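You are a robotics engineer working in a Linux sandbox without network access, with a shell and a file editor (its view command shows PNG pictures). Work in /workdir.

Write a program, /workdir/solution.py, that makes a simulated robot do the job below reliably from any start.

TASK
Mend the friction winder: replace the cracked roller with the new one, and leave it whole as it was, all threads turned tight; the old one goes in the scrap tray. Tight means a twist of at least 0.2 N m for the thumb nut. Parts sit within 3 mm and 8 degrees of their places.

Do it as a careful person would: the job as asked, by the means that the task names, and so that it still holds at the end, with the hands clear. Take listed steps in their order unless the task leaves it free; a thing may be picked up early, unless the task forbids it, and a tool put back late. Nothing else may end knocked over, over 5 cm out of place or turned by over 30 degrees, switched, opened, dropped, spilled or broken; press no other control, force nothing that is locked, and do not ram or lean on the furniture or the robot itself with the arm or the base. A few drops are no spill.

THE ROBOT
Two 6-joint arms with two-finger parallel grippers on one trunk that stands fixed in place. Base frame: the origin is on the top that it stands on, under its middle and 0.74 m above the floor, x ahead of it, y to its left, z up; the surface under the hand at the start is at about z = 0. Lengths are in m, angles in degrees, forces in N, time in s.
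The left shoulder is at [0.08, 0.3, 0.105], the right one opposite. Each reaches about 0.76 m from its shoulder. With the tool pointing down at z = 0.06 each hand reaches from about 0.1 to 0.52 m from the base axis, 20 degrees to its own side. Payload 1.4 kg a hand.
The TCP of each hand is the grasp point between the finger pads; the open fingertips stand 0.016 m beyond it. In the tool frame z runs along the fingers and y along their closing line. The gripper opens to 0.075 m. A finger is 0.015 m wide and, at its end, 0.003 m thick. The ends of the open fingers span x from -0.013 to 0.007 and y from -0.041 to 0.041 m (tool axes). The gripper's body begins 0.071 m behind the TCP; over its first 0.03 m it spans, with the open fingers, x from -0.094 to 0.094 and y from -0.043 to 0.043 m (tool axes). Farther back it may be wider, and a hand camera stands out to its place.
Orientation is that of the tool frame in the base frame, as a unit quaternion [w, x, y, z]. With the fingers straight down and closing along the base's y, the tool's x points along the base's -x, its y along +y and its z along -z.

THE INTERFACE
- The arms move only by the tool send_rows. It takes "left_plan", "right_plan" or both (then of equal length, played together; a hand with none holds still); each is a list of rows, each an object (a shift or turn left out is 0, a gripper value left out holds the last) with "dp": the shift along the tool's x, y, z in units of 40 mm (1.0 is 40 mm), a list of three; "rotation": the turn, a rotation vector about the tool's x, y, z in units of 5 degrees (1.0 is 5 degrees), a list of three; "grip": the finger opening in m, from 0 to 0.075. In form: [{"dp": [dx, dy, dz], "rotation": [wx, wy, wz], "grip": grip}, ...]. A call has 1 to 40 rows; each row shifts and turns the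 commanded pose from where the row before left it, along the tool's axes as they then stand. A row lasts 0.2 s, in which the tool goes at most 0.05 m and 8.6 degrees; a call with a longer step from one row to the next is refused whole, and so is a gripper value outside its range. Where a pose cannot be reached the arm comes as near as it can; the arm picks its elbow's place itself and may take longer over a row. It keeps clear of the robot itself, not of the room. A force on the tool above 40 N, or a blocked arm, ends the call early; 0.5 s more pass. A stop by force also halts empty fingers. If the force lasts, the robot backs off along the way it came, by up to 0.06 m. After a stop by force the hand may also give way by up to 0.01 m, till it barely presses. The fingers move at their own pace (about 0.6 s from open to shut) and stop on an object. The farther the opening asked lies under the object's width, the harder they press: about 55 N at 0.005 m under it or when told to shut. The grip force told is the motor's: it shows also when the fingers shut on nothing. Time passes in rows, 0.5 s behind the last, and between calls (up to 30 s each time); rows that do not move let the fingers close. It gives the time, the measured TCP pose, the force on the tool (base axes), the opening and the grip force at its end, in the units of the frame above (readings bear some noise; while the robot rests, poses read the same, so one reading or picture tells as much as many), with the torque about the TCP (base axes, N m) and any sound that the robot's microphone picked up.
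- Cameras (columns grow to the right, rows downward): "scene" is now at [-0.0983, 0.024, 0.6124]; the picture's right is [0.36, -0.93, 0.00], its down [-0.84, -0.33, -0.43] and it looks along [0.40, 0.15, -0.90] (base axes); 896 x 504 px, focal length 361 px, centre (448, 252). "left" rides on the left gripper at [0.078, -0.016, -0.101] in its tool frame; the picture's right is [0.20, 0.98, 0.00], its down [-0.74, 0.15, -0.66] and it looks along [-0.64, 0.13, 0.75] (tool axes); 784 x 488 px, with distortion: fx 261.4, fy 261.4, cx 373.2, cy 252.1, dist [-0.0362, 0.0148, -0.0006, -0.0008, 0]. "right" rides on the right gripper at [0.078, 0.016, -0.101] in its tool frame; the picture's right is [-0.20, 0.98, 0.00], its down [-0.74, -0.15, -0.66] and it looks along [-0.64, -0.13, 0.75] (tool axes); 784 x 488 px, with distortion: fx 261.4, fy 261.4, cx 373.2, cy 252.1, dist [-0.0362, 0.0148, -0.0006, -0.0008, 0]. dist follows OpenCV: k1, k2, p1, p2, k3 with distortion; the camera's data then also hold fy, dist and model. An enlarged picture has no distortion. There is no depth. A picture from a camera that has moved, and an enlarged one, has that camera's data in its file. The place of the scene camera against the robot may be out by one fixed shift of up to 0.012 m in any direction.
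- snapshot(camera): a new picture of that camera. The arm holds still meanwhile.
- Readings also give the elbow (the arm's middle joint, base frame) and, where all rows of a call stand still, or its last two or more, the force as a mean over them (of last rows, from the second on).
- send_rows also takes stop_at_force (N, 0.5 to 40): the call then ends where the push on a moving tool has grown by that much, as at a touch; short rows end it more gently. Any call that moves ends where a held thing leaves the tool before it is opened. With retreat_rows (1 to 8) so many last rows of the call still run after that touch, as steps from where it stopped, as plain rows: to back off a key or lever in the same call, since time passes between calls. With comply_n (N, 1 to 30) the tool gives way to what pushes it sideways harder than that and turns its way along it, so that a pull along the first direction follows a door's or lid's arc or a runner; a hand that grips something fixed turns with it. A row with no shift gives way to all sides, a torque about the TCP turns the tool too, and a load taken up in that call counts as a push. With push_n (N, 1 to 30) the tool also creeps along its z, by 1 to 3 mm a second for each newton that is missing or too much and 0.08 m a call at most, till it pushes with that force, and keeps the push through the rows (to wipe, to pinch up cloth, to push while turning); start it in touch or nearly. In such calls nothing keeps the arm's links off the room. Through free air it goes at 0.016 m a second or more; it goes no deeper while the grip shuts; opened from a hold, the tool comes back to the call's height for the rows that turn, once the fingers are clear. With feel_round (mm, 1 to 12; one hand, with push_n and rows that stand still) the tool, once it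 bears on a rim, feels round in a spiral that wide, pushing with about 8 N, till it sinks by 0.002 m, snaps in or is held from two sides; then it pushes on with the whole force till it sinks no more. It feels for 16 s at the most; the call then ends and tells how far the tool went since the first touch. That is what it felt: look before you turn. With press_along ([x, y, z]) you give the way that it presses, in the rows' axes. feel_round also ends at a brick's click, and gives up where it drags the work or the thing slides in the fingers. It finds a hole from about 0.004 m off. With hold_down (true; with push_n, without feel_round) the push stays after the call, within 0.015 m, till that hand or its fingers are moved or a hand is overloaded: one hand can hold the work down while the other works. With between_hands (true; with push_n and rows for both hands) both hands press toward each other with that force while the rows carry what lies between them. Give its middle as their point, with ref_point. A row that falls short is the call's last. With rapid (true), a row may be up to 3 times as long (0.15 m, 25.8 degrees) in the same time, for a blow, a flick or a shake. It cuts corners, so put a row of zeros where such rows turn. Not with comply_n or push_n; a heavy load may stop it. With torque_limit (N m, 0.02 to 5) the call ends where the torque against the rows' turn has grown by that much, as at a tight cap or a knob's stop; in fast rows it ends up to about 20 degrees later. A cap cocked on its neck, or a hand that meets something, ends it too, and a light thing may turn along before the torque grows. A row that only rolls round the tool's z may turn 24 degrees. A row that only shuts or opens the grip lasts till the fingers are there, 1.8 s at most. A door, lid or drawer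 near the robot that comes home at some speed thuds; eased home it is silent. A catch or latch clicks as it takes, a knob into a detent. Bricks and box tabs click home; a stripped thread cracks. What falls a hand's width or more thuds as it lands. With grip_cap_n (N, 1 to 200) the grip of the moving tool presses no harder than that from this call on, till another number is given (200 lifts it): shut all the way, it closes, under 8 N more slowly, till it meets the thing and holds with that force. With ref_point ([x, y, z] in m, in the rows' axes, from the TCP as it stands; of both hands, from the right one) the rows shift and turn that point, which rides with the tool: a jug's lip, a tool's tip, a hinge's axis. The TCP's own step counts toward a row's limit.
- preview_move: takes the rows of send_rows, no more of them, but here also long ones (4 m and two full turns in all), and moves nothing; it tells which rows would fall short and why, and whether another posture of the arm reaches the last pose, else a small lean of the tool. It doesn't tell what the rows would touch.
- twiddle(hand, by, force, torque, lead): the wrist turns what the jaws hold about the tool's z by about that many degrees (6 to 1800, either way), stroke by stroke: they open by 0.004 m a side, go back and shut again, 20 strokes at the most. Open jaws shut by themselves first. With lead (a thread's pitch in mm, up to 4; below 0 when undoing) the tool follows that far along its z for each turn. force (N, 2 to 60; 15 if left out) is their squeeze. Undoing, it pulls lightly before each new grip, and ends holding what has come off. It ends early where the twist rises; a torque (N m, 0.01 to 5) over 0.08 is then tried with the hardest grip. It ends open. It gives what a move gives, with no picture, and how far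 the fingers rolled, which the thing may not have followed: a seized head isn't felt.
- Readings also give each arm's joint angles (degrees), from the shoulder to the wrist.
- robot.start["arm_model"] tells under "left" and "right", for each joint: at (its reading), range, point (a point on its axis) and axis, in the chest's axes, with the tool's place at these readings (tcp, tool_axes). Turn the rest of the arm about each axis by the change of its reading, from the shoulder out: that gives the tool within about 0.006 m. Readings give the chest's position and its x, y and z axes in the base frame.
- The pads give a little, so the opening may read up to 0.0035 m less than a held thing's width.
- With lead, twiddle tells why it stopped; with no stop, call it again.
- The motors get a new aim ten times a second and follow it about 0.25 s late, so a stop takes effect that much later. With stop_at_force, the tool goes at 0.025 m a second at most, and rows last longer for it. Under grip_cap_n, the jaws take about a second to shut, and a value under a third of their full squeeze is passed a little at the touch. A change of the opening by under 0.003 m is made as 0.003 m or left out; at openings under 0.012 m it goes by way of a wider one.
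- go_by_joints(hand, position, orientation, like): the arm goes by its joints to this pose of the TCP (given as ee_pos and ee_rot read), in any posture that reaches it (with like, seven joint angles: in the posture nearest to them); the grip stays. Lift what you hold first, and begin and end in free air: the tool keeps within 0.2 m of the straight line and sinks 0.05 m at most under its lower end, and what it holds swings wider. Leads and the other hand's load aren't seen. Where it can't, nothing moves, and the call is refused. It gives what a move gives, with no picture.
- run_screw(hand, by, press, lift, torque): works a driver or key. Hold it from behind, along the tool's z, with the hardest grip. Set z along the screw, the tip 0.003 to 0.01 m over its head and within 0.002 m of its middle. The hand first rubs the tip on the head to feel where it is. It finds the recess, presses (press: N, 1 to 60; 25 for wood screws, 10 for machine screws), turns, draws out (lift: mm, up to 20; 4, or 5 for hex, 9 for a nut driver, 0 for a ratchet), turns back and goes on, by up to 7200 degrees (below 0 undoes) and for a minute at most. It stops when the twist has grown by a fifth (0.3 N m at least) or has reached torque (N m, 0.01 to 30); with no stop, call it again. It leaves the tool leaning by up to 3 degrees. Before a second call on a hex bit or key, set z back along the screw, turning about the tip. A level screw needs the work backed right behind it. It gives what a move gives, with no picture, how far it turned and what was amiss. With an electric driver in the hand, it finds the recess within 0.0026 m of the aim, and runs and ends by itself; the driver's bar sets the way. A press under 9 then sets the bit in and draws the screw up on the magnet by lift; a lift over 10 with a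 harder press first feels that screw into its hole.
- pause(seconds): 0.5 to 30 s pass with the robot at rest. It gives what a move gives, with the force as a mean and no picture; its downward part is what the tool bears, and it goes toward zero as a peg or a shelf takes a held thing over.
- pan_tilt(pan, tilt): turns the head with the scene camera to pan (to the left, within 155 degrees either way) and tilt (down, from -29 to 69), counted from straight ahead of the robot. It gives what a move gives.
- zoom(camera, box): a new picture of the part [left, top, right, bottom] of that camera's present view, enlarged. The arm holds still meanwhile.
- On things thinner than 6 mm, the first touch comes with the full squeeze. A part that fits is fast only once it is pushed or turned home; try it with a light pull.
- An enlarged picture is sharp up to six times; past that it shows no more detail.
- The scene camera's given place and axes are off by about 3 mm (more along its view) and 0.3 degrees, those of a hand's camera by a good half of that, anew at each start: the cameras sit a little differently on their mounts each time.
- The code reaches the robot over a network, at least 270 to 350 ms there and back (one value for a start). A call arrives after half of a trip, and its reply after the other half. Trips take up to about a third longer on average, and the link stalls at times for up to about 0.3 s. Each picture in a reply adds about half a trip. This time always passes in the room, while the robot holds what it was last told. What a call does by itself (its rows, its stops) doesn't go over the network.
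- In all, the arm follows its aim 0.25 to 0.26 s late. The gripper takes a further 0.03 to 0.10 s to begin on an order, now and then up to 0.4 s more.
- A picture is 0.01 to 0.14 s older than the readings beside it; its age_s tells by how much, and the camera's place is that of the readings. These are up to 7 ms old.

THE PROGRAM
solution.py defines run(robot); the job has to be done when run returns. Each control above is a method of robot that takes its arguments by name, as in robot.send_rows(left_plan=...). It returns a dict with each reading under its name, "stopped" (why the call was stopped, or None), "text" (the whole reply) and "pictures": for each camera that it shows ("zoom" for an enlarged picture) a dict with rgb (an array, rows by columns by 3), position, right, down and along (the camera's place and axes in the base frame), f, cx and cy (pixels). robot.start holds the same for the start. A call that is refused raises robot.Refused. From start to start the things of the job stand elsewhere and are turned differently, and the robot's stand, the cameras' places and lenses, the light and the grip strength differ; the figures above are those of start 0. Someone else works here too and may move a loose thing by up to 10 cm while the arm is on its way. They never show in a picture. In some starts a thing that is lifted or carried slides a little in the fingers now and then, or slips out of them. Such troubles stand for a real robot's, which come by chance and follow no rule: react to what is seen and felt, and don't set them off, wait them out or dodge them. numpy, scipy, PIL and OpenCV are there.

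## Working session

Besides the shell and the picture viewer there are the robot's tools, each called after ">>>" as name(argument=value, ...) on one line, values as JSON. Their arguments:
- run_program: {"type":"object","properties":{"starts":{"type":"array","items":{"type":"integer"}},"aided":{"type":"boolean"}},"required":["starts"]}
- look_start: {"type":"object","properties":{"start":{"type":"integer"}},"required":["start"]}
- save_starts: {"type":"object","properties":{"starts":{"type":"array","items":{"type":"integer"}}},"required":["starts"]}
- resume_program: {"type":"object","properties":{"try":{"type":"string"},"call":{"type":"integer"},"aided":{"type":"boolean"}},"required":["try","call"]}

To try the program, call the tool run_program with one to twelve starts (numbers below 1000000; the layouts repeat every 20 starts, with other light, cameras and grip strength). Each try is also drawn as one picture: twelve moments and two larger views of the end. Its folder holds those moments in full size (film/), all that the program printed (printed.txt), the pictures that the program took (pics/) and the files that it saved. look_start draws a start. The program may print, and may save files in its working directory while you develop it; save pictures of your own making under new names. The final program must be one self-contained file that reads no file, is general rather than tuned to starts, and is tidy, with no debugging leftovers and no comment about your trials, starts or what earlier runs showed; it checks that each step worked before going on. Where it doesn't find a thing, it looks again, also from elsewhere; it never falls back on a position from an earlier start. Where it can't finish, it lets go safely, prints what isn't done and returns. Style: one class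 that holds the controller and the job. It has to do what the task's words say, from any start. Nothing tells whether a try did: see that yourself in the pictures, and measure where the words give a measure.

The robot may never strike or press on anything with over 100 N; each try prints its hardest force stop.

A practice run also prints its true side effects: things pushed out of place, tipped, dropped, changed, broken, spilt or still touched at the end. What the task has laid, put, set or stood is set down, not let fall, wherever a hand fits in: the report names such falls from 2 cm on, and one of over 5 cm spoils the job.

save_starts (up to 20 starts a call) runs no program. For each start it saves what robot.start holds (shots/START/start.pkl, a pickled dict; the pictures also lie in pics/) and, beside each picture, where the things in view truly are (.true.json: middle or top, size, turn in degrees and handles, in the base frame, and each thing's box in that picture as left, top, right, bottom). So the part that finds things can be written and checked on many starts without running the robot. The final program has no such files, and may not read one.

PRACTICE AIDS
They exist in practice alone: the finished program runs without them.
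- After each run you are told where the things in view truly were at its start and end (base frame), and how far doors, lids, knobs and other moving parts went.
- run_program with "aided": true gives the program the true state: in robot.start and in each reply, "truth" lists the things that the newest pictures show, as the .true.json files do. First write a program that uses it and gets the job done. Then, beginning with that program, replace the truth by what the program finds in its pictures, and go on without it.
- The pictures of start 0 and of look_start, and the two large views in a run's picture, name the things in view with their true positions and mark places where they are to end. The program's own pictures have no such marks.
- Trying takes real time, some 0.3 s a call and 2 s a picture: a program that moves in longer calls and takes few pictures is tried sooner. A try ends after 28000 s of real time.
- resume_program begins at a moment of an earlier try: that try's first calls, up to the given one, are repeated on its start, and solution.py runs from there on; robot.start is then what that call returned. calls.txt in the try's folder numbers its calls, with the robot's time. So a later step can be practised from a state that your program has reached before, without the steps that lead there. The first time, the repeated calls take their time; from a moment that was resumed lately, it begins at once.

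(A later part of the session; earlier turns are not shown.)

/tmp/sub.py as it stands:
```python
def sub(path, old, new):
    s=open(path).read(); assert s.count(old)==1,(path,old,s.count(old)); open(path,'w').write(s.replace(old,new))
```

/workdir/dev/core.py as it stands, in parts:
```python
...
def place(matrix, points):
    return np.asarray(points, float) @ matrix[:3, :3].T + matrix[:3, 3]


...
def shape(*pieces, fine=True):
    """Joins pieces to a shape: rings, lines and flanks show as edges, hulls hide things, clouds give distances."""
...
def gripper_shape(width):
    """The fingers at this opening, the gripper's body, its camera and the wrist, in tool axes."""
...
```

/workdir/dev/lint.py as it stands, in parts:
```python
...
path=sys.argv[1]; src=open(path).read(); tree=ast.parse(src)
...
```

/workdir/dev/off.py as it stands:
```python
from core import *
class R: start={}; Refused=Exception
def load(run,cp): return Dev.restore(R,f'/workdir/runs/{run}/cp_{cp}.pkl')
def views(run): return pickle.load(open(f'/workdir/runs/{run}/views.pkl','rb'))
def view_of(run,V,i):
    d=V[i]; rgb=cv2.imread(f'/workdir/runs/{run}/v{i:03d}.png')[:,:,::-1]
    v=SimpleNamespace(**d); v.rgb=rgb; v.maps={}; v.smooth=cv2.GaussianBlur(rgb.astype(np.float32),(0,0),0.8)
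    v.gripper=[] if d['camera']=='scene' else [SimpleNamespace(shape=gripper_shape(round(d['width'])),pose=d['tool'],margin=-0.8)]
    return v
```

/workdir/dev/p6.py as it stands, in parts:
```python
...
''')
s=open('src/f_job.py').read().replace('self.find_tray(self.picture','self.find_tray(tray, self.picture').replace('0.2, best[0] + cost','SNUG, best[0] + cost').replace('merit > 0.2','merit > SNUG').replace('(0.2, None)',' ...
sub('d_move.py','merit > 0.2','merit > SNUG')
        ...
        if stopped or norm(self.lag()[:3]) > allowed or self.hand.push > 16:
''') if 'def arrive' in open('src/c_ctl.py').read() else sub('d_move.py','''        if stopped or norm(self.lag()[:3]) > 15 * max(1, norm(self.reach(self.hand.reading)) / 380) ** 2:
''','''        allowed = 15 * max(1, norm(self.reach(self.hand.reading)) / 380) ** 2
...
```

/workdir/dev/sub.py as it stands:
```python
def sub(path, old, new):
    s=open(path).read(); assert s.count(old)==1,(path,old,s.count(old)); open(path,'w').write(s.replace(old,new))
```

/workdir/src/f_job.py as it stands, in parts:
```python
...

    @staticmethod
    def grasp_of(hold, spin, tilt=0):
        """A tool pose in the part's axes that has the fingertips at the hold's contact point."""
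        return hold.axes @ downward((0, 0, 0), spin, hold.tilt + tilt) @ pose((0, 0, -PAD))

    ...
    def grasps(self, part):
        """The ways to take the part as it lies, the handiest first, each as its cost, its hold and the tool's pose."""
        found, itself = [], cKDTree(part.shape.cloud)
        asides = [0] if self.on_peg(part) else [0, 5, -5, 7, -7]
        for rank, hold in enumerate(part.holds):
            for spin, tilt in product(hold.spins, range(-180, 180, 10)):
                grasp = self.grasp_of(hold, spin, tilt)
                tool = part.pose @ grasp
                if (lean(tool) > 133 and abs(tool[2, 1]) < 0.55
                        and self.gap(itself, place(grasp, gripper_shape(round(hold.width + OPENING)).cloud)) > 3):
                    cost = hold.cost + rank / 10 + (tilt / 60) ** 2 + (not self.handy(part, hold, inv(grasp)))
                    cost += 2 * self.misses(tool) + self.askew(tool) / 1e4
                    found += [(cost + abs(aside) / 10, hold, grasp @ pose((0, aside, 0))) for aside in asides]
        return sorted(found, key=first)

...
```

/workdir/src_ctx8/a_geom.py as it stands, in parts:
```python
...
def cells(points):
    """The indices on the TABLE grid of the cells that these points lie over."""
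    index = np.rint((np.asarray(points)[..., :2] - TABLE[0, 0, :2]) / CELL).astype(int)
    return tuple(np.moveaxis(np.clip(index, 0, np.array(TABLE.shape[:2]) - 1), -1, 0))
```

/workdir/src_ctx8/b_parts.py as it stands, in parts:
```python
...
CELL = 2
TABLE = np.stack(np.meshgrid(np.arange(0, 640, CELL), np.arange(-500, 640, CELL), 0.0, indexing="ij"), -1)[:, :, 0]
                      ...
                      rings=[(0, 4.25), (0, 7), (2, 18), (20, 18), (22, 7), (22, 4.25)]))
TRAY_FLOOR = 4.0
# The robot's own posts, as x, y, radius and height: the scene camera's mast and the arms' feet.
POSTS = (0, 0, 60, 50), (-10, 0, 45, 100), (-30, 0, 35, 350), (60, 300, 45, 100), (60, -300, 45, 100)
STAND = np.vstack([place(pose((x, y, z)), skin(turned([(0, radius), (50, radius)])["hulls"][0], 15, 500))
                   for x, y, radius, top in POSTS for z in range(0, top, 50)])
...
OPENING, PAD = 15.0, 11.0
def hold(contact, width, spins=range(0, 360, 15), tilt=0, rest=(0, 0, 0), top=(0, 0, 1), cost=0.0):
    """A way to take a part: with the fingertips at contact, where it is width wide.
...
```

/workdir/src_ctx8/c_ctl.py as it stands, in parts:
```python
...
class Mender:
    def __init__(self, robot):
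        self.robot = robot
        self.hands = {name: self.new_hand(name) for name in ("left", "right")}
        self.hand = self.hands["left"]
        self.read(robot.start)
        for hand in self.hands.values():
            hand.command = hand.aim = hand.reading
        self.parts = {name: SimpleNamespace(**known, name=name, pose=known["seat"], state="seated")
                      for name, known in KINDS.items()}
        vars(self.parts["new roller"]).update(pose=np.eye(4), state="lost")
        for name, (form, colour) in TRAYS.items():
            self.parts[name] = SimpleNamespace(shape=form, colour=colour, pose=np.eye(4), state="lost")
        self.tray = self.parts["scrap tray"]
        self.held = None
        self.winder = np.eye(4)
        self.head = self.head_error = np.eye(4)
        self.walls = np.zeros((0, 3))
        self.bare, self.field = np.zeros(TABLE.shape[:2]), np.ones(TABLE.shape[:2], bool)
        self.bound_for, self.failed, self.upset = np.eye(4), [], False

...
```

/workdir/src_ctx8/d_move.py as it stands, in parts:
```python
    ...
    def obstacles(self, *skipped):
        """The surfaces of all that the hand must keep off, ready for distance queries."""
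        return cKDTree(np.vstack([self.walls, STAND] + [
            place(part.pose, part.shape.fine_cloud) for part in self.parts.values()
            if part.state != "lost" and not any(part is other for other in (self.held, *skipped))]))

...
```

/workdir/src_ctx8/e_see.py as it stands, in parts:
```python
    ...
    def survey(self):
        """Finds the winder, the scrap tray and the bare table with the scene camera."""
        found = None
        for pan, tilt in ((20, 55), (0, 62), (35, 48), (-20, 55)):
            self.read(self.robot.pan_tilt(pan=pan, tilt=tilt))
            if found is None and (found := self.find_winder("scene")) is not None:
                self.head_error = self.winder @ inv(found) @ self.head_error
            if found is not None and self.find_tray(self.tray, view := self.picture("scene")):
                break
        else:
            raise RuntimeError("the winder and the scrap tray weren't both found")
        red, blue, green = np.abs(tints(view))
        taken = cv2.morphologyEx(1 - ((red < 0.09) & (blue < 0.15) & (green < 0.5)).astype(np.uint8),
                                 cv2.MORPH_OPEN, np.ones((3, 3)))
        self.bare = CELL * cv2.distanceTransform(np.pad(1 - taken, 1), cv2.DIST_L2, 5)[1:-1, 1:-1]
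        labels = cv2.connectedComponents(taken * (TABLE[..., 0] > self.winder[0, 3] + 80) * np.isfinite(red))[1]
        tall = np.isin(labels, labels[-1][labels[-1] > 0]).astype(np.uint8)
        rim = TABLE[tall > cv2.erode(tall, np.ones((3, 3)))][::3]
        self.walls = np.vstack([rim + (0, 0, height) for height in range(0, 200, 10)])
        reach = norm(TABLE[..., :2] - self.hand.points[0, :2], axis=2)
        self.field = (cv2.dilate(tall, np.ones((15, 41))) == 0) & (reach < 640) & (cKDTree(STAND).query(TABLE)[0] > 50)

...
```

```bash
cd /workdir && ls runs | tail -3 && cut -c1-200 runs/043_start19/log.txt | head -60
```

```text
042_start3
042_start9
043_start19
fit bar
 fetch bar
  reach_for bar
      . 585 t1255 n24 [83.   7.5 45.1] y-91.1 l0.5 lag [ 2.1 -0.7  0.3 -0.4 -0.4  0.1] Fz 1 Tz 0.00 w44.9 
   take_bearings True a v0 0.89 n718 [-0.   1.3 -0.1 -0.3 -0.2 -0.1] 
   locate bar True s v1 0.99 n465 [-0.2  0.4  0.3  0.3  1.1 -0.2] est [78.1 11.4  4.7] lean 0.8 err [0.1 0.4 0.7] true tilt 0
      . 588 t1258 n3 [84.8  5.7 28.5] y-91.3 l0.8 lag [0.4 1.4 0.1 0.1 0.  0.1] Fz 1 Tz 0.04 w44.9 
      . 589 t1260 n3 [86.   6.6 21.2] y-91.3 l0.7 lag [-0.8  0.5 -0.6  0.2  0.1  0.1] Fz 1 Tz 0.05 w44.9 
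      . 590 t1261 n1 [86.3  6.6 19.9] y-91.3 l0.5 lag [-1.1  0.5  0.7  0.1  0.3  0.1] Fz -0 Tz 0.01 w44.9 
      . 591 t1262 n1 [86.4  7.1 19.7] y-91.3 l0.5 lag [-1.2  0.   0.9  0.1  0.3  0.1] Fz 0 Tz 0.06 w44.9 
      . 592 t1263 n1 [85.   6.8 19.6] y-91.5 l1.0 lag [ 0.2  0.3  1.  -0.1 -0.1  0.3] Fz -0 Tz 0.03 w44.5 
      . 593 t1264 n2 [84.6  7.1 19.5] y-91.1 l1.1 lag [ 0.4 -0.3  0.1  0.4 -0.2 -0.3] Fz 1 Tz 0.06 w29.2 
      . 594 t1266 n2 [80.8  9.9 27.9] y-91.0 l2.5 lag [ 3.9 -2.8  6.6 -0.8 -1.3 -0.1] Fz -0 Tz 0.05 w29.2 
  check_grasp  a v2 0.98 n282 [ 1.5 -0.3  0.1 -0.1 -0.1 -0.2] est [80.  15.3 12.9] lean 2.1 err [-0.   2.3  0.9] true tilt 1
  park bar
   check_grasp  a v3 0.98 n282 [ 0.   0.  -0.  -0.1 -0.  -0. ] est [80.  15.3 12.9] lean 2.1 err [-0.   2.3  0.9] true tilt 1
      . 597 t1277 n27 [149.  -22.4  48.5] y74.8 l1.7 lag [ -2.5   1.1 -13.6   0.8   0.9  -0.1] Fz 4 Tz 0.08 w29.2 
   check_grasp  a v4 0.97 n300 [ 0.2  0.   0.3  0.  -7.4  0.1] est [148.3 -27.8  32.4] lean 7.0 err [1.3 1.2 0.4] true tilt 7
   set_down bar
      . 599 t1279 n3 [148.1 -23.3  43. ] y74.7 l8.7 lag [ -1.1   3.5 -15.    1.5   0.7   0.2] Fz 11 Tz 0.02 w29.2 
      . 600 t1281 n5 [147.5 -24.3  41.8] y74.5 l8.7 lag [ -0.5   4.6 -15.8   1.6   1.1   0.4] Fz 17 Tz -0.09 w29.2 
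MISHAP the left hand was held up: it met something
recover
      . 601 t1283 n5 [145.5 -22.   50.6] y74.7 l8.8 lag [ 2.  -2.3  1.3 -0.  -0.8 -0.2] Fz -3 Tz 0.01 w29.2 
      . 602 t1284 n3 [145.8 -23.1  82. ] y74.7 l8.5 lag [ 1.7 -1.2  4.9 -0.4 -1.2 -0.1] Fz -3 Tz -0.01 w29.2 
      . 603 t1289 n16 [  2.7  59.8 170.7] y-15.5 l1.3 lag [-2.7  0.3 -0.7  0.5  1.2 -0.5] Fz 0 Tz 0.07 w29.2 
 take_bearings True a v5 0.86 n931 [ 0.8 -0.  -0.3 -0.1  0.2  0.1] 
fit bar
 fetch bar
  check_grasp  a v6 0.48 n302 [ 0.5 -0.   0.9 -0.1 -1.5  0.1] s v6 0.94 n270 [  0.2  -0.    0.6  -0.2 -13.    0.2] est [  0.3  60.2 152.9] lean 21.9 err [-0.7  0.2 -0.1] true tilt 22
  park bar
   check_grasp  a v7 0.94 n271 [-0. -0.  0. -0.  0.  0.] est [  0.2  60.1 152.9] lean 21.9 err [-0.8  0.1 -0.1] true tilt 22
      . 607 t1299 n30 [146.9 133.9  48.6] y104.6 l21.6 lag [ -4.2   2.9 -13.6   0.6   2.1   0.6] Fz 4 Tz 0.00 w29.2 
   check_grasp  a v8 0.91 n281 [-0.1  0.  -0.2  0.1  3.4  0. ] est [150.3 124.6  34.1] lean 5.2 err [1.3 2.6 1.1] true tilt 6
   set_down bar
      . 609 t1301 n3 [146.4 135.1  39.6] y105.2 l20.0 lag [ -3.4   1.  -11.6   2.6   1.8   0. ] Fz 8 Tz 0.01 w29.2 
      . 610 t1303 n4 [147.2 135.1  38.8] y105.6 l18.8 lag [ -4.3   1.  -12.7   1.4   1.5  -0.5] Fz 14 Tz -0.01 w29.2 
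      . 611 t1304 n4 [147.4 135.7  37.3] y105.8 l18.4 lag [ -4.5   0.4 -11.1   1.1   1.3  -0.6] Fz 18 Tz 0.10 w29.2 
MISHAP the left hand was held up: it met something
recover
      . 612 t1307 n6 [144.2 136.2  43.9] y106.2 l18.5 lag [ 3.2 -0.5  3.4  0.5 -1.  -0.4] Fz -3 Tz 0.02 w29.2 
      . 613 t1308 n3 [144.6 135.6  78.8] y106.2 l18.4 lag [ 2.8  0.1  3.4  0.3 -1.  -0.4] Fz -3 Tz -0.05 w29.2 
      . 614 t1315 n29 [  2.4  60.6 169.5] y-15.7 l0.9 lag [-2.3 -0.6  0.5 -0.2  0.9 -0.4] Fz 0 Tz 0.03 w29.2 
 take_bearings True a v9 0.82 n956 [ 0.1 -0.2  0.1 -0.1  0.1 -0. ] 
fit bar
 fetch bar
  check_grasp  a v10 0.80 n286 [ 0.1 -0.4 -2.4 -0.1  5.6  0.6] s v10 0.95 n301 [-0.3  0.1 -0.6 -0.   8.7 -0.1] est [ -2.1  61.8 153.5] lean 9.3 err [-0.1 -0.2 -0.5] true tilt 9
  park bar
   check_grasp  a v11 0.95 n301 [ 0.  0.  0. -0. -0. -0.] est [ -2.1  61.8 153.5] lean 9.3 err [-0.1 -0.2 -0.5] true tilt 9
      . 618 t1323 n17 [155.8  -6.9  36.3] y-90.2 l8.3 lag [ 4.2  0.8 -1.4 -0.  -0.1  0.3] Fz -2 Tz -0.05 w29.2 
   check_grasp  a v12 0.94 n299 [ 0.1 -0.1 -0.5  0.   1.5 -0. ] est [155.8   0.1  21.8] lean 1.5 err [0.8 3.1 0.8] true tilt 1
   set_down bar
      . 620 t1325 n2 [160.9  -7.3  27.9] y-90.2 l6.9 lag [-0.8  1.6 -0.4 -0.   0.1  0.2] Fz 0 Tz 0.03 w29.2 
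      . 621 t1326 n1 [160.2  -5.3  24.1] y-90.2 l7.0 lag [-0.1 -0.5  1.4 -0.2 -0.1  0.2] Fz -0 Tz 0.05 w29.2 
    lower
      . 622 t1327 n3 [161.   -5.2  20.9] y-89.7 l6.4 lag [-1.  -0.5 -0.8  0.4 -0.1 -0.3] Fz 0 Tz -0.02 w29.2 
      . 623 t1329 n2 [160.7  -5.7  19.7] y-89.9 l6.5 lag [-0.6 -0.  -3.6  0.3  0.1 -0. ] Fz 2 Tz -0.04 w29.2 
      . 624 t1330 n2 [161.5  -4.9  19.4] y-89.8 l6.4 lag [-1.5 -0.9 -7.3  0.4  0.2 -0.2] Fz 4 Tz -0.02 w29.2 
      . 625 t1331 n2 [160.9  -4.   20.2] y-89.7 l6.7 lag [ 0.5 -0.9 -0.8 -0.2 -0.2 -0.1] Fz -2 Tz 0.00 w29.2 
      . 626 t1333 n2 [161.3  -4.   19.9] y-89.8 l6.4 lag [ 0.1 -0.9 -0.5  0.1  0.1  0. ] Fz 0 Tz 0.03 w44.2 
```

>>> resume_program(try="042_start9", call=1968, aided=true)

```text
start 9: the program ran to its end; ended at 5288 s after 192 calls; force stops 0; side effects: none; picture: runs/044_start9/film.png
truly, at the start (base frame, m): drive wheel middle [0.22, 0.17, 0.04], turned -90.0 degrees; new roller middle [0.208, 0.363, 0.015], turned -78.0 degrees; bridge bar middle [0.22, 0.14, 0.044], turned -90.0 degrees; thumb nut middle [0.22, 0.242, 0.056], turned -90.0 degrees; thumb nut middle [0.22, 0.038, 0.056], turned -90.0 degrees; winder crank middle [0.22, 0.184, 0.077], turned -90.0 degrees; yarn cone middle [0.22, 0.096, 0.086], turned -90.0 degrees; winder scrap top [0.207, -0.133, 0.004], turned -123.0 degrees; yellow t-shirt middle [0.378, -0.386, 0.032], its own corners (two of the hem, then the upper outer ends) [[0.299, -0.39, 0.001], [0.371, -0.382, 0.001], [0.427, -0.484, 0.001], [0.323, -0.309, 0.001]], the middle of its top edge [0.462, -0.408, 0.005], 20% lying open; leaflet middle [0.514, 0.424, 0.133], turned -94.0 degrees; spares tray middle [0.208, 0.363, 0.006], turned -78.0 degrees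; winder base middle [0.22, 0.14, 0.032], turned -90.0 degrees; scrap tray middle [0.207, -0.133, 0.014], turned -123.0 degrees; yarn guide middle [0.737, 0.292, 0.224], slid to -0.0 (shut 0.0, open 0.012); mini skein middle [0.81, -0.3, 0.037], turned -70.0 degrees
truly, at the end (base frame, m): drive wheel middle [0.221, 0.17, 0.04], turned -92.0 degrees; new roller middle [0.22, 0.097, 0.025], turned 131.0 degrees; bridge bar middle [0.221, 0.14, 0.044], turned -91.0 degrees; thumb nut middle [0.222, 0.242, 0.056], turned 153.0 degrees; thumb nut middle [0.22, 0.038, 0.056], turned 112.0 degrees; winder crank middle [0.222, 0.184, 0.077], turned -92.0 degrees; yarn cone middle [0.364, 0.1, 0.037], turned -31.0 degrees; cracked roller middle [0.206, -0.133, 0.022], turned -160.0 degrees; winder scrap top [0.206, -0.134, 0.004], turned -122.0 degrees; winder base middle [0.221, 0.14, 0.032], turned -91.0 degrees; spares tray middle [0.208, 0.363, 0.006], turned -77.0 degrees; scrap tray middle [0.206, -0.134, 0.014], turned -122.0 degrees; yellow t-shirt middle [0.378, -0.386, 0.032], its own corners (two of the hem, then the upper outer ends) [[0.299, -0.39, 0.001], [0.371, -0.382, 0.001], [0.427, -0.484, 0.001], [0.323, -0.309, 0.001]], the middle of its top edge [0.462, -0.408, 0.005], 20% lying open; leaflet middle [0.555, 0.422, 0.133], turned -88.0 degrees
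truly, parts that move: yarn guide slides from 0 (shut) to 12 (open) mm: -0 at the start, -0 to -0 on the way, -0 at the end
Mishap: the left hand was held up: stopped in row 4 (left hand): the arm was blocked; the commanded pose is now the measured one.
OK crank
```

```bash
cd /workdir && grep -v '^      \. ' runs/044_start9/log.txt | grep -E "MISHAP|->|park|put_on" | cut -c1-160; grep -B8 -A3 MISHAP runs/044_start9/log.txt | cut -c1-200; cat > /tmp/t3.py <<'E'
import sys; sys.path.insert(0,'dev')
from off import *
for run in ('042_start9','044_start9'):
    last=None
    for v in views(run):
        t=v['truth']; t=t['things'] if isinstance(t,dict) else t
        for o in t or []:
            if o['name']=='leaflet':
                c=(tuple(np.round(o['centre'],3)),o['yaw'])
                if c!=last: print(run,v['index'],v['call'],[float(x) for x in c[0]],c[1]); last=c
E
python3 /tmp/t3.py
```

```text
  park crank
     -> v7 merit 1.01 score 0.75 ['23(l90) 0.54/0.75', '12(l90) 0.55/0.74', '13(l90) 0.52/0.74', '40(l147) 0.17/0.53'] est [108.8 158.5  11.5] lean 91.0 err [-1
  park crank
     -> v15 merit 1.08 score 0.80 ['22(l90) 0.63/0.80', '12(l90) 0.63/0.80', '23(l90) 0.64/0.80', '13(l90) 0.62/0.80'] est [134.6  63.   11.5] lean 89.7 err [-0
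  park crank
     -> v23 merit 0.99 score 0.73 ['12(l90) 0.61/0.73', '23(l90) 0.61/0.73', '13(l90) 0.61/0.72', '43(l147) 0.23/0.54'] est [ 96.9 171.7  12.3] lean 89.7 err [-
  park crank
     -> v31 merit 1.06 score 0.79 ['23(l90) 0.63/0.79', '12(l90) 0.63/0.79', '13(l90) 0.62/0.79', '22(l90) 0.63/0.79'] est [128.1  61.9  11.4] lean 89.7 err [0.
MISHAP the left hand was held up: stopped in row 4 (left hand): the arm was blocked; the commanded pose is now the measured one
  park crank
     -> v42 merit 0.96 score 0.68 ['12(l90) 0.50/0.68', '23(l90) 0.50/0.67', '13(l90) 0.46/0.61', '41(l147) 0.16/0.54'] est [ 19.7 356.1  10.4] lean 95.0 err [-
  park crank
     -> v50 merit 1.16 score 0.84 ['5(l34) 0.84/0.84', '6(l34) 0.84/0.84', '7(l34) 0.84/0.84', '4(l34) 0.21/0.53'] est [101.3  67.8  22.2] lean 33.6 err [-0.7  
 put_on crank
     find_tray False True v30 [206. 365.] 13
     identify crank
     -> v31 merit 1.06 score 0.79 ['23(l90) 0.63/0.79', '12(l90) 0.63/0.79', '13(l90) 0.62/0.79', '22(l90) 0.63/0.79'] est [128.1  61.9  11.4] lean 89.7 err [0.1 0.9 0.4] true tilt 90 31s
  reach_for crank
      . 2066 t5062 n22 [129.   55.7  56.8] y34.5 l31.1 lag [ 2.2  1.6 -2.6  0.4 -0.   0.2] Fz -0 Tz -0.04 w67.9 ['stops so far: 2']
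   take_bearings True a v32 0.79 n727 [ 0.6  0.3 -0.3 -0.3 -0.  -0.2] 
   locate crank True s v33 0.76 n164 [-0.1  0.2  0.9 -0.5  0.2 -0. ] est [128.   62.1  12.3] lean 90.1 err [0.  1.1 1.3] true tilt 90
      . 2069 t5065 n4 [134.7  57.3  39.5] y34.2 l30.1 lag [ 0.  0.  0. -0.  0. -0.] Fz 0 Tz 0.04 w67.9 ['the left forearm leant on something, up to 38 N', 'hardest press of base, trunk or arm so far: 
MISHAP the left hand was held up: stopped in row 4 (left hand): the arm was blocked; the commanded pose is now the measured one
recover
      . 2070 t5066 n1 [134.3  56.8  45.1] y34.1 l30.5 lag [ 0.5  0.6  4.3  0.1 -0.5  0.2] Fz -2 Tz -0.02 w67.9 ['hardest press of base, trunk or arm so far: 36 N', 'stops so far: 3']
      . 2071 t5068 n4 [122.4  47.2  81.2] y34.0 l30.2 lag [ 0.4 -1.9  3.2 -0.2 -0.3  0.2] Fz -2 Tz 0.01 w67.9 ['hardest press of base, trunk or arm so far: 36 N', 'stops so far: 3']
042_start9 0 6 [0.514, 0.424, 0.133] -94.0
042_start9 216 949 [0.528, 0.423, 0.133] -92.0
042_start9 264 1101 [0.531, 0.422, 0.133] -92.0
042_start9 266 1107 [0.536, 0.422, 0.133] -91.0
042_start9 395 1529 [0.537, 0.422, 0.133] -91.0
042_start9 453 1712 [0.542, 0.422, 0.133] -90.0
042_start9 455 1718 [0.549, 0.421, 0.133] -89.0
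042_start9 515 1906 [0.552, 0.422, 0.133] -89.0
044_start9 0 1970 [0.552, 0.422, 0.133] -89.0
044_start9 34 2073 [0.555, 0.422, 0.133] -88.0
```

```bash
cd /workdir && sed -n 1,125p runs/044_start9/log.txt | grep -E "check_grasp|locate|->|n(1[0-9]|2[0-9]|3[0-9]) " | cut -c1-170; cat > /tmp/t4.py <<'E'
import sys; sys.path.insert(0,'dev')
from off import *
m=load('042_start9','fail_crank')
w=m.walls[m.walls[:,2]==0]
im=np.full((640,1140,3),255,np.uint8)
def dot(p,c,r=1): cv2.circle(im,(int(640-p[1]),int(640-p[0])),r,c,-1)
for p in w: dot(p,(0,0,255))
for n,q in m.parts.items():
    for p in place(q.pose,q.shape.cloud): dot(p,(0,120,0),0)
V=views('044_start9'); t=V[33]['tool']
for p in place(t,gripper_shape(68).cloud): dot(p,(255,int(p[2]),0),0)
print(place(t,gripper_shape(68).corners)[-8:].round())
tr=V[34]['truth']; tr=tr['things'] if isinstance(tr,dict) else tr
print([o for o in tr if o['name']=='leaflet'])
cv2.imwrite('/tmp/s.png',im)
print(m.hand.points, m.hand.tool)
E
python3 /tmp/t4.py
```

```text
   locate crank True s v1 0.94 n174 [ 1.7  0.7 -0.  -0.2 -0.3  0.2] est [124.4 144.2  12.7] lean 89.2 err [0.4 2.2 1.7] true tilt 90
  check_grasp  a v2 0.94 n147 [-0.3  0.5  0.1 -0.2  0.   0.1] est [122.6 144.3  20.3] lean 90.0 err [0.6 2.3 2.3] true tilt 91
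   check_grasp  a v3 0.95 n147 [-0.  0.  0. -0.  0.  0.] est [122.6 144.3  20.3] lean 90.0 err [0.6 2.3 2.3] true tilt 91
      . 1978 t4793 n18 [108.7 143.2  50.3] y90.0 l37.8 lag [ 0.4 -0.4 -3.9  0.2  0.9  0.2] Fz 1 Tz -0.03 w52.3 ['stops so far: 2']
   check_grasp  a v4 0.89 n147 [-0.2  0.   0.2 -0.1 -0.1 -0.1] est [108.2 157.1  43.8] lean 62.1 err [-1.8  3.1  1.8] true tilt 63
      . 1987 t4808 n19 [ 39.2 141.2 123.1] y-6.4 l0.3 lag [-1.8 -0.3 -1.5 -0.3  0.1  0. ] Fz 1 Tz 0.01 w68.3 ['stops so far: 2']
     -> v7 merit 1.01 score 0.75 ['23(l90) 0.54/0.75', '12(l90) 0.55/0.74', '13(l90) 0.52/0.74', '40(l147) 0.17/0.53'] est [108.8 158.5  11.5] lean 91.0 err [-1.2  1.5  0
      . 1992 t4846 n20 [ 91.2 178.5  56.6] y89.6 l31.6 lag [-1.3  0.2 -1.3  0.3  0.7  0.1] Fz -0 Tz -0.02 w28.1 ['stops so far: 2']
   locate crank True s v9 0.71 n204 [-0.2  0.1  0.9  1.2  0.1  1.6] est [108.6 158.6  12.4] lean 89.9 err [-1.4  1.6  1.4] true tilt 90
  check_grasp  a v10 0.62 n171 [-0.8 -0.2 -0.1  0.2 -0.1  0. ] s v10 0.63 n168 [-0.7  0.  -0.6  2.1 -2.   0.3] est [107.8 158.7  21.5] lean 90.2 err [-1.2  1.7  1.5] true
   check_grasp  a v11 0.63 n170 [ 0.   0.1 -0.   0.2 -0.2  0.1] s v11 0.67 n168 [-0.   0.2 -0.6  2.  -2.   0.5] est [107.9 158.7  21.6] lean 90.0 err [-1.1  1.7  1.6] tru
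      . 2001 t4861 n17 [104.6  84.5  50.1] y26.8 l38.2 lag [ 0.7  0.8 -1.6  0.   0.2  0.3] Fz 0 Tz -0.01 w12.9 ['stops so far: 2']
   check_grasp  a v12 0.65 n167 [ 0.1  0.1 -1.   0.2 -1.7  0.1] s v12 0.63 n168 [ 0.1 -0.  -1.5 -0.  -1.9  0.2] est [112.3  60.3  40.1] lean 35.2 err [0.3 1.3 1.1] true t
      . 2010 t4876 n17 [ 33.7  73.8 124.3] y-25.5 l0.7 lag [-1.1 -1.9 -2.6  0.1  0.7 -0.4] Fz -0 Tz 0.04 w28.9 ['stops so far: 2']
     -> v15 merit 1.08 score 0.80 ['22(l90) 0.63/0.80', '12(l90) 0.63/0.80', '23(l90) 0.64/0.80', '13(l90) 0.62/0.80'] est [134.6  63.   11.5] lean 89.7 err [-0.4  1.   0
      . 2015 t4914 n18 [127.4  66.7  57.1] y33.9 l21.6 lag [ 0.9  2.3 -2.7  0.3  0.   0.2] Fz 1 Tz -0.05 w68.6 ['stops so far: 2']
   locate crank True s v17 0.74 n182 [ 0.   0.6  0.9 -0.6  0.   0.1] est [134.6  63.6  12.3] lean 90.0 err [-0.4  1.6  1.3] true tilt 90
  check_grasp  a v18 0.80 n160 [-0.4  0.2 -0.7 -0.2  2.   1.2] est [129.7  70.5  12.3] lean 92.0 err [0.7 2.5 1.3] true tilt 92
   check_grasp  a v19 0.80 n160 [ 0.  -0.  -0.1  0.   0.   0. ] est [129.7  70.5  12.3] lean 92.0 err [0.7 2.5 1.3] true tilt 92
      . 2028 t4940 n33 [108.8 150.2  49.5] y89.5 l38.6 lag [-0.  -0.  -0.9 -0.5  0.3  1. ] Fz 2 Tz -0.01 w52.6 ['stops so far: 2']
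   check_grasp  a v20 0.91 n161 [-0.1  0.   0.2 -0.2 -0.1 -0. ] est [108.4 161.4  46.2] lean 33.2 err [-1.6  3.4  0.2] true tilt 33
      . 2038 t4957 n18 [ 38.6 151.5 124. ] y-2.8 l0.3 lag [-0.3  0.2 -2.4  0.2 -0.1 -0.3] Fz 0 Tz 0.03 w68.6 ['stops so far: 2']
     -> v23 merit 0.99 score 0.73 ['12(l90) 0.61/0.73', '23(l90) 0.61/0.73', '13(l90) 0.61/0.72', '43(l147) 0.23/0.54'] est [ 96.9 171.7  12.3] lean 89.7 err [-2.1  1.7  
      . 2043 t4995 n20 [ 79.  191.4  57. ] y91.2 l30.2 lag [-1.4 -0.2 -1.4  0.2  0.7  0.2] Fz 1 Tz 0.02 w28.1 ['stops so far: 2']
   locate crank True s v25 0.68 n203 [ 0.2  0.4  0.1  1.3 -1.3  1.1] est [ 97.2 172.1  12.5] lean 88.4 err [-1.8  2.1  1.5] true tilt 90
  check_grasp  a v26 0.62 n181 [-1.4 -0.5 -0.3  0.1  0.6  0.3] s v26 0.63 n180 [-1.5 -0.5  0.   0.5  0.7  0.4] est [ 95.3 171.9  22.1] lean 89.4 err [-0.7  2.9  1.1] true
   check_grasp  a v27 0.64 n180 [-0.   0.   0.2  0.2  0.1 -0. ] s v27 0.65 n180 [ 0.   0.1  0.5  0.5  0.2 -0. ] est [ 95.3 171.8  22. ] lean 89.5 err [-0.7  2.8  1. ] tru
      . 2052 t5008 n17 [105.9  85.5  51.4] y27.8 l37.9 lag [-0.5 -0.2 -3.4 -0.  -0.1  0. ] Fz 2 Tz -0.02 w12.9 ['stops so far: 2']
   check_grasp  a v28 0.60 n183 [-0.4 -0.4 -0.2 -0.2 -0.3  0.7] s v28 0.60 n183 [-0.3 -0.3 -0.4 -0.4 -0.3  0.6] est [114.   60.8  41.7] lean 36.4 err [1.  0.8 0.7] true t
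      . 2061 t5024 n18 [ 31.5  71.8 123.2] y-25.5 l0.5 lag [-0.8  0.6 -1.5 -0.1  0.5 -0.4] Fz -1 Tz 0.02 w28.9 ['stops so far: 2']
     -> v31 merit 1.06 score 0.79 ['23(l90) 0.63/0.79', '12(l90) 0.63/0.79', '13(l90) 0.62/0.79', '22(l90) 0.63/0.79'] est [128.1  61.9  11.4] lean 89.7 err [0.1 0.9 0.4]
      . 2066 t5062 n22 [129.   55.7  56.8] y34.5 l31.1 lag [ 2.2  1.6 -2.6  0.4 -0.   0.2] Fz -0 Tz -0.04 w67.9 ['stops so far: 2']
[[535. 305. 245.]
 [487. 250. 125.]
 [462. 265. 292.]
 [415. 210. 172.]
 [412. 338. 278.]
 [365. 283. 158.]
 [485. 378. 231.]
 [437. 323. 111.]]
[{'name': 'leaflet', 'centre': [0.555, 0.422, 0.133], 'size': [0.42, 0.193, 0.265], 'yaw': -88.0, 'tilt': 0, 'foot_top_z': [0.0, 0.265]}]
[[ 60.  300.   64. ]
 [ 80.  299.8 104.9]
 [195.4 298.9 342.4]
 [447.5 296.9 351.4]
 [484.6 296.6 276.2]
 [444.  296.8 242.2]] [[ -1.     0.    -0.03 395.9 ]
 [  0.     1.    -0.   296.2 ]
 [  0.03  -0.    -1.   112.6 ]
 [  0.     0.     0.     1.  ]]
```

View /tmp/s.png

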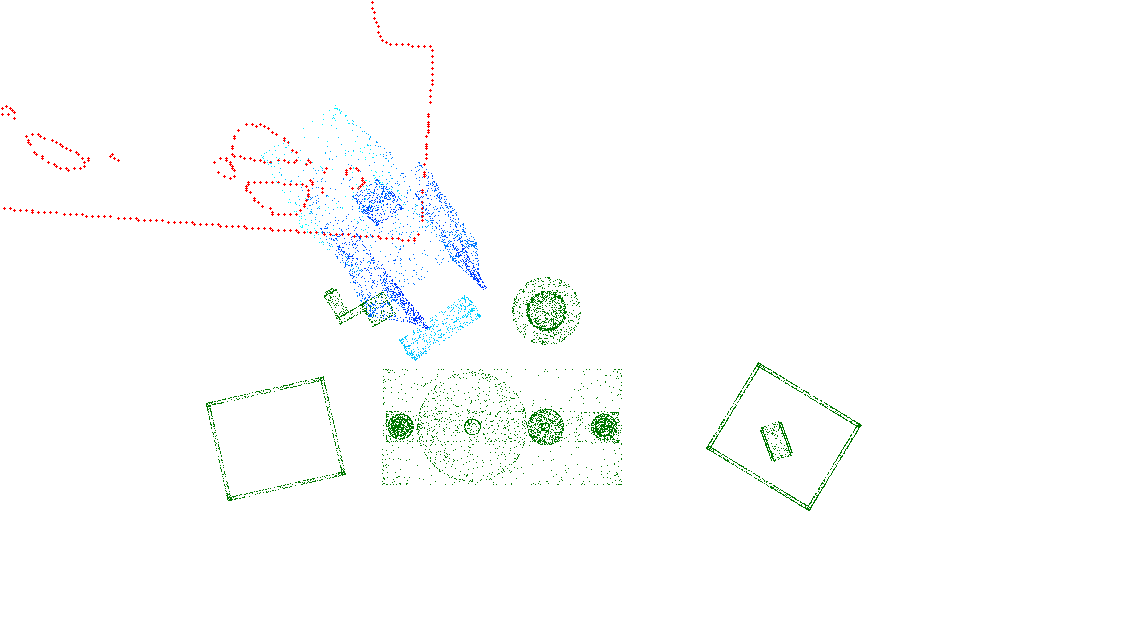

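```bash
cd /workdir && grep -n "def cells" -A6 src/a_geom.py src/b_parts.py; grep -n "walls\|self.gap(" src/*.py | cut -c1-150; cat > /tmp/e.py <<'E'
import sys; sys.path.insert(0,'dev')
from sub import sub
sub('src/c_ctl.py','''        self.walls = np.zeros((0, 3))
        self.bare, self.field = np.zeros(TABLE.shape[:2]), np.ones(TABLE.shape[:2], bool)
''','''        self.bare, self.off_board = np.zeros(TABLE.shape[:2]), np.full(TABLE.shape[:2], np.inf)
        self.field = np.ones(TABLE.shape[:2], bool)
''')
sub('src/d_move.py',"np.vstack([self.walls, STAND] + [","np.vstack([STAND] + [")
sub('src/d_move.py','''    @staticmethod
    def gap(obstacles, points):
        return min(30.0, obstacles.query(points, distance_upper_bound=30)[0].min())
''','''    def gap(self, obstacles, points):
        """How far the points stay off the obstacles and off the instruction board, which leans away."""
        off_board = self.off_board[cells(points - np.outer(points[:, 2], (BOARD_SLOPE, 0, 0)))]
        return min(30.0, obstacles.query(points, distance_upper_bound=30)[0].min(), off_board.min())
''')
sub('src/b_parts.py',"TRAY_FLOOR = 4.0\n","TRAY_FLOOR, BOARD_SLOPE = 4.0, 0.2\n")
sub('src/e_see.py','''        rim = TABLE[tall > cv2.erode(tall, np.ones((3, 3)))][::3]
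        self.walls = np.vstack([rim + (0, 0, height) for height in range(0, 200, 10)])
''','''        self.off_board = CELL * cv2.distanceTransform(1 - board, cv2.DIST_L2, 5)
''')
sub('src/e_see.py',"        tall = np.isin(","        board = np.isin(")
sub('src/e_see.py',"cv2.dilate(tall,","cv2.dilate(board,")
sub('src/e_see.py',"Finds the winder, the scrap tray and the bare table with","Finds the winder, the scrap tray, the instruction board and the bare table with")
sub('src/f_job.py','''        for rank, hold in enumerate(part.holds):
            for spin''','''        for rank, hold in enumerate(part.holds):
            hand = gripper_shape(round(hold.width + OPENING)).cloud
            for spin''')
sub('src/f_job.py',"and self.gap(itself, place(grasp, gripper_shape(round(hold.width + OPENING)).cloud)) > 3):","and itself.query(place(grasp, hand), distance_upper_bound=3)[0].min() > 3):")
E
python3 /tmp/e.py; dev/mk.sh y6; cat dev/y6.py; cat src/[a-y]_*.py > /tmp/final.py; python3 dev/lint.py /tmp/final.py
```

```text
src/a_geom.py:363:def cells(points):
src/a_geom.py-364-    """The indices on the TABLE grid of the cells that these points lie over."""
src/a_geom.py-365-    index = np.rint((np.asarray(points)[..., :2] - TABLE[0, 0, :2]) / CELL).astype(int)
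src/a_geom.py-366-    return tuple(np.moveaxis(np.clip(index, 0, np.array(TABLE.shape[:2]) - 1), -1, 0))
src/a_geom.py:136:    """The four walls of a tray."""
src/c_ctl.py:31:        self.walls = np.zeros((0, 3))
src/d_move.py:96:        return cKDTree(np.vstack([self.walls, STAND] + [
src/d_move.py:107:        merit = min(1, self.gap(obstacles, points) / 10, 1 + (points[:, 2].min() - 0.4) / 3)
src/d_move.py:144:            clear = min(self.gap(obstacles, swept), swept[:, 2].min())
src/e_see.py:110:        self.walls = np.vstack([rim + (0, 0, height) for height in range(0, 200, 10)])
src/e_see.py:197:            self.travel(max(tools, key=lambda tool: self.gap(obstacles, place(tool, gripper_shape(75).cloud))), 75)
src/f_job.py:38:                        and self.gap(itself, place(grasp, gripper_shape(round(hold.width + OPENING)).cloud)) > 3):
src/f_job.py:283:            poses = [at for at in poses if self.gap(obstacles, place(at, outline)) > 28]
src/f_job.py:300:        return any(self.gap(obstacles, place(tool, hand)) > 20 and self.room(tool) > 10 for tool in tools)
src/f_job.py:440:        for end in sorted(ends, key=lambda end: -min(6, self.gap(obstacles, place(end, points)))):
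def run(robot):
    m=Dev(robot); persist=m.persist; n=[0]
    def noting(step,*a,**k):
        persist(step,*a,**k); m.checkpoint('%02d'%n[0]); n[0]+=1
    object.__setattr__(m,'_p',None); Dev.persist=lambda s,*a,**k: noting(*a,**k)
    try: m.mend()
    except Exception: say(traceback.format_exc()); print(traceback.format_exc()[-300:])
    finally: m.dump()
unknown attrs set() | unused methods {'mend'} | unused attrs set()
unused globals {'run'}
long lines []
```

```bash
cd /workdir && cat > /tmp/e.py <<'E'
import sys; sys.path.insert(0,'dev')
from sub import sub
sub('src/d_move.py','''        off_board = self.off_board[cells(points - np.outer(points[:, 2], (BOARD_SLOPE, 0, 0)))]
        return min(30.0, obstacles.query(points, distance_upper_bound=30)[0].min(), off_board.min())
''','''        low = points[points[:, 2] < BOARD_TOP]
        off_board = self.off_board[cells(low - np.outer(low[:, 2], (BOARD_SLOPE, 0, 0)))]
        return min(off_board.min(initial=30), obstacles.query(points, distance_upper_bound=30)[0].min())
''')
sub('src/b_parts.py',"TRAY_FLOOR, BOARD_SLOPE = 4.0, 0.2\n","TRAY_FLOOR = 4.0\nBOARD_TOP, BOARD_SLOPE = 290.0, 0.2\n")
E
python3 /tmp/e.py; dev/mk.sh y6
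```

```text
(no output)
```

>>> run_program(starts=[129])

```text
start 129: the program ran to its end; ended at 1382 s after 733 calls; force stops 0; side effects: none; picture: runs/045_start129/film.png
truly, at the start (base frame, m): drive wheel middle [0.22, 0.17, 0.04], turned -90.0 degrees; new roller middle [0.208, 0.363, 0.015], turned -78.0 degrees; bridge bar middle [0.22, 0.14, 0.044], turned -90.0 degrees; thumb nut middle [0.22, 0.242, 0.056], turned -90.0 degrees; thumb nut middle [0.22, 0.038, 0.056], turned -90.0 degrees; winder crank middle [0.22, 0.184, 0.077], turned -90.0 degrees; yarn cone middle [0.22, 0.096, 0.086], turned -90.0 degrees; winder scrap top [0.207, -0.133, 0.004], turned -123.0 degrees; yellow t-shirt middle [0.378, -0.386, 0.032], its own corners (two of the hem, then the upper outer ends) [[0.299, -0.39, 0.001], [0.371, -0.382, 0.001], [0.427, -0.484, 0.001], [0.323, -0.309, 0.001]], the middle of its top edge [0.462, -0.408, 0.005], 20% lying open; leaflet middle [0.514, 0.424, 0.133], turned -94.0 degrees; spares tray middle [0.208, 0.363, 0.006], turned -78.0 degrees; winder base middle [0.22, 0.14, 0.032], turned -90.0 degrees; scrap tray middle [0.207, -0.133, 0.014], turned -123.0 degrees; mini skein middle [0.81, -0.3, 0.037], turned -70.0 degrees
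truly, at the end (base frame, m): drive wheel middle [0.221, 0.171, 0.04], turned -90.0 degrees; bridge bar middle [0.22, 0.141, 0.044], turned -90.0 degrees; thumb nut middle [0.221, 0.243, 0.056], turned 75.0 degrees; thumb nut middle [0.22, 0.039, 0.056], turned 69.0 degrees; winder crank middle [0.221, 0.185, 0.077], turned -91.0 degrees; yarn cone middle [0.22, 0.098, 0.086], turned -89.0 degrees; cracked roller middle [0.212, -0.138, 0.015], turned -71.0 degrees; winder scrap top [0.207, -0.133, 0.004], turned -123.0 degrees; spares tray middle [0.208, 0.363, 0.006], turned -78.0 degrees; yellow t-shirt middle [0.378, -0.386, 0.032], its own corners (two of the hem, then the upper outer ends) [[0.299, -0.39, 0.001], [0.371, -0.382, 0.001], [0.427, -0.484, 0.001], [0.323, -0.309, 0.001]], the middle of its top edge [0.462, -0.408, 0.005], 20% lying open; leaflet middle [0.514, 0.424, 0.133], turned -94.0 degrees; winder base middle [0.221, 0.141, 0.032], turned -90.0 degrees; scrap tray middle [0.207, -0.133, 0.014], turned -123.0 degrees
The winder is mended.
```

```bash
cd /workdir; cat dev/sum.py; python3 dev/sum.py 045; cat > /tmp/t4.py <<'E'
import sys; sys.path.insert(0,'dev')
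from off import *
m=load('045_start129','06')
im=np.full((640,1140,3),255,np.uint8)
def dot(p,c,r=1): cv2.circle(im,(int(640-p[1]),int(640-p[0])),r,c,-1)
for p in TABLE[m.off_board==0]: dot(p,(160,160,255))
for n,q in m.parts.items():
    if q.state!='lost':
        for p in place(q.pose,q.shape.cloud): dot(p,(0,120,0),0)
cv2.imwrite('/tmp/s.png',cv2.resize(im,None,fx=.6,fy=.6,interpolation=cv2.INTER_AREA))
E
python3 /tmp/t4.py
```

```text
import sys,re,glob,numpy as np
for d in sorted(glob.glob('runs/%s_*'%sys.argv[1])):
    L=open(d+'/log.txt').read().split('\n'); out=[]; cur=''; pull=None
    for i,l in enumerate(L):
        s=l.strip()
        if re.match(r'(park|fit|scrap) ',s): cur=s
        m=re.match(r'draw_off (cone$|crank$)',s)
        if m:
            F=[]
            for x in L[i+1:]:
                if not x.startswith('      .'): break
                F.append(float(re.search(r'Fz (\S+)',x).group(1)))
            out.append('%s pull %d'%(m.group(1),-min(F)))
        if s.startswith('check_grasp'):
            fits=re.findall(r'([as]) v(\d+) (\S+) n\d+ \[([^\]]*)\]',s); best=max(fits,key=lambda f:float(f[2])); c=np.array(best[3].split(),float)
            e=re.search(r'err \[([^\]]*)\]',s); e=np.array(e.group(1).split(),float) if e else np.zeros(3)
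            if float(best[2])<0.55 or np.abs(c).max()>3 or (np.abs(e).max()>3 and 'crank' != cur.split(' ',1)[1]): out.append('[%s] grasp v%s %s %s err %s'%(cur,best[1],best[2],c,e))
        if s.startswith('locate') and ('False' in s or np.abs(np.array(re.search(r'\[([^\]]*)\]',s).group(1).split(),float)).max()>4): out.append(s[:110])
        if s.startswith('take_bearings False') and len(sys.argv)>2: out.append('[%s] %s'%(cur,s[:60]))
        if s.startswith('MISHAP'): out.append('[%s] %s'%(cur,s))
        if s.startswith('feel'): out.append('[%s] feel'%cur)
        m=re.search(r"\['(.*)'\]",s)
        if m and not re.search('torque grew|out of reach',s): out.append('[%s] %s'%(cur,m.group(1)[:80]))
    o=[]
    for x in out:
        if not o or o[-1]!=x: o.append(x)
    print(d[5:],'; '.join(o))
045_start129 cone pull 12; [park cone] heard: pop; crank pull 12; [park crank] heard: pop; [park cone-end nut] grasp v49 0.54 [-0.1  0.   0.1 -0.   0.1  0. ] err [0. 0. 0.]; [scrap cracked roller] 13(l30) 0.28/0.82', '15(l30) 0.24/0.82', '17(l30) 0.29/0.82', '0(l0) 0.81/0.82; [fit new roller] 0(l0) 0.95/0.94', '14(l30) 0.21/0.95', '13(l30) 0.18/0.92', '16(l30) 0.36/0.61; [fit cone-end nut] grasp v90 0.45 [ 0.8 -0.2 -1.  -0.1  0.8  0. ] err [0. 0. 0.]; [fit crank] heard: snap; [fit cone] feel; [fit cone] heard: snap
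```

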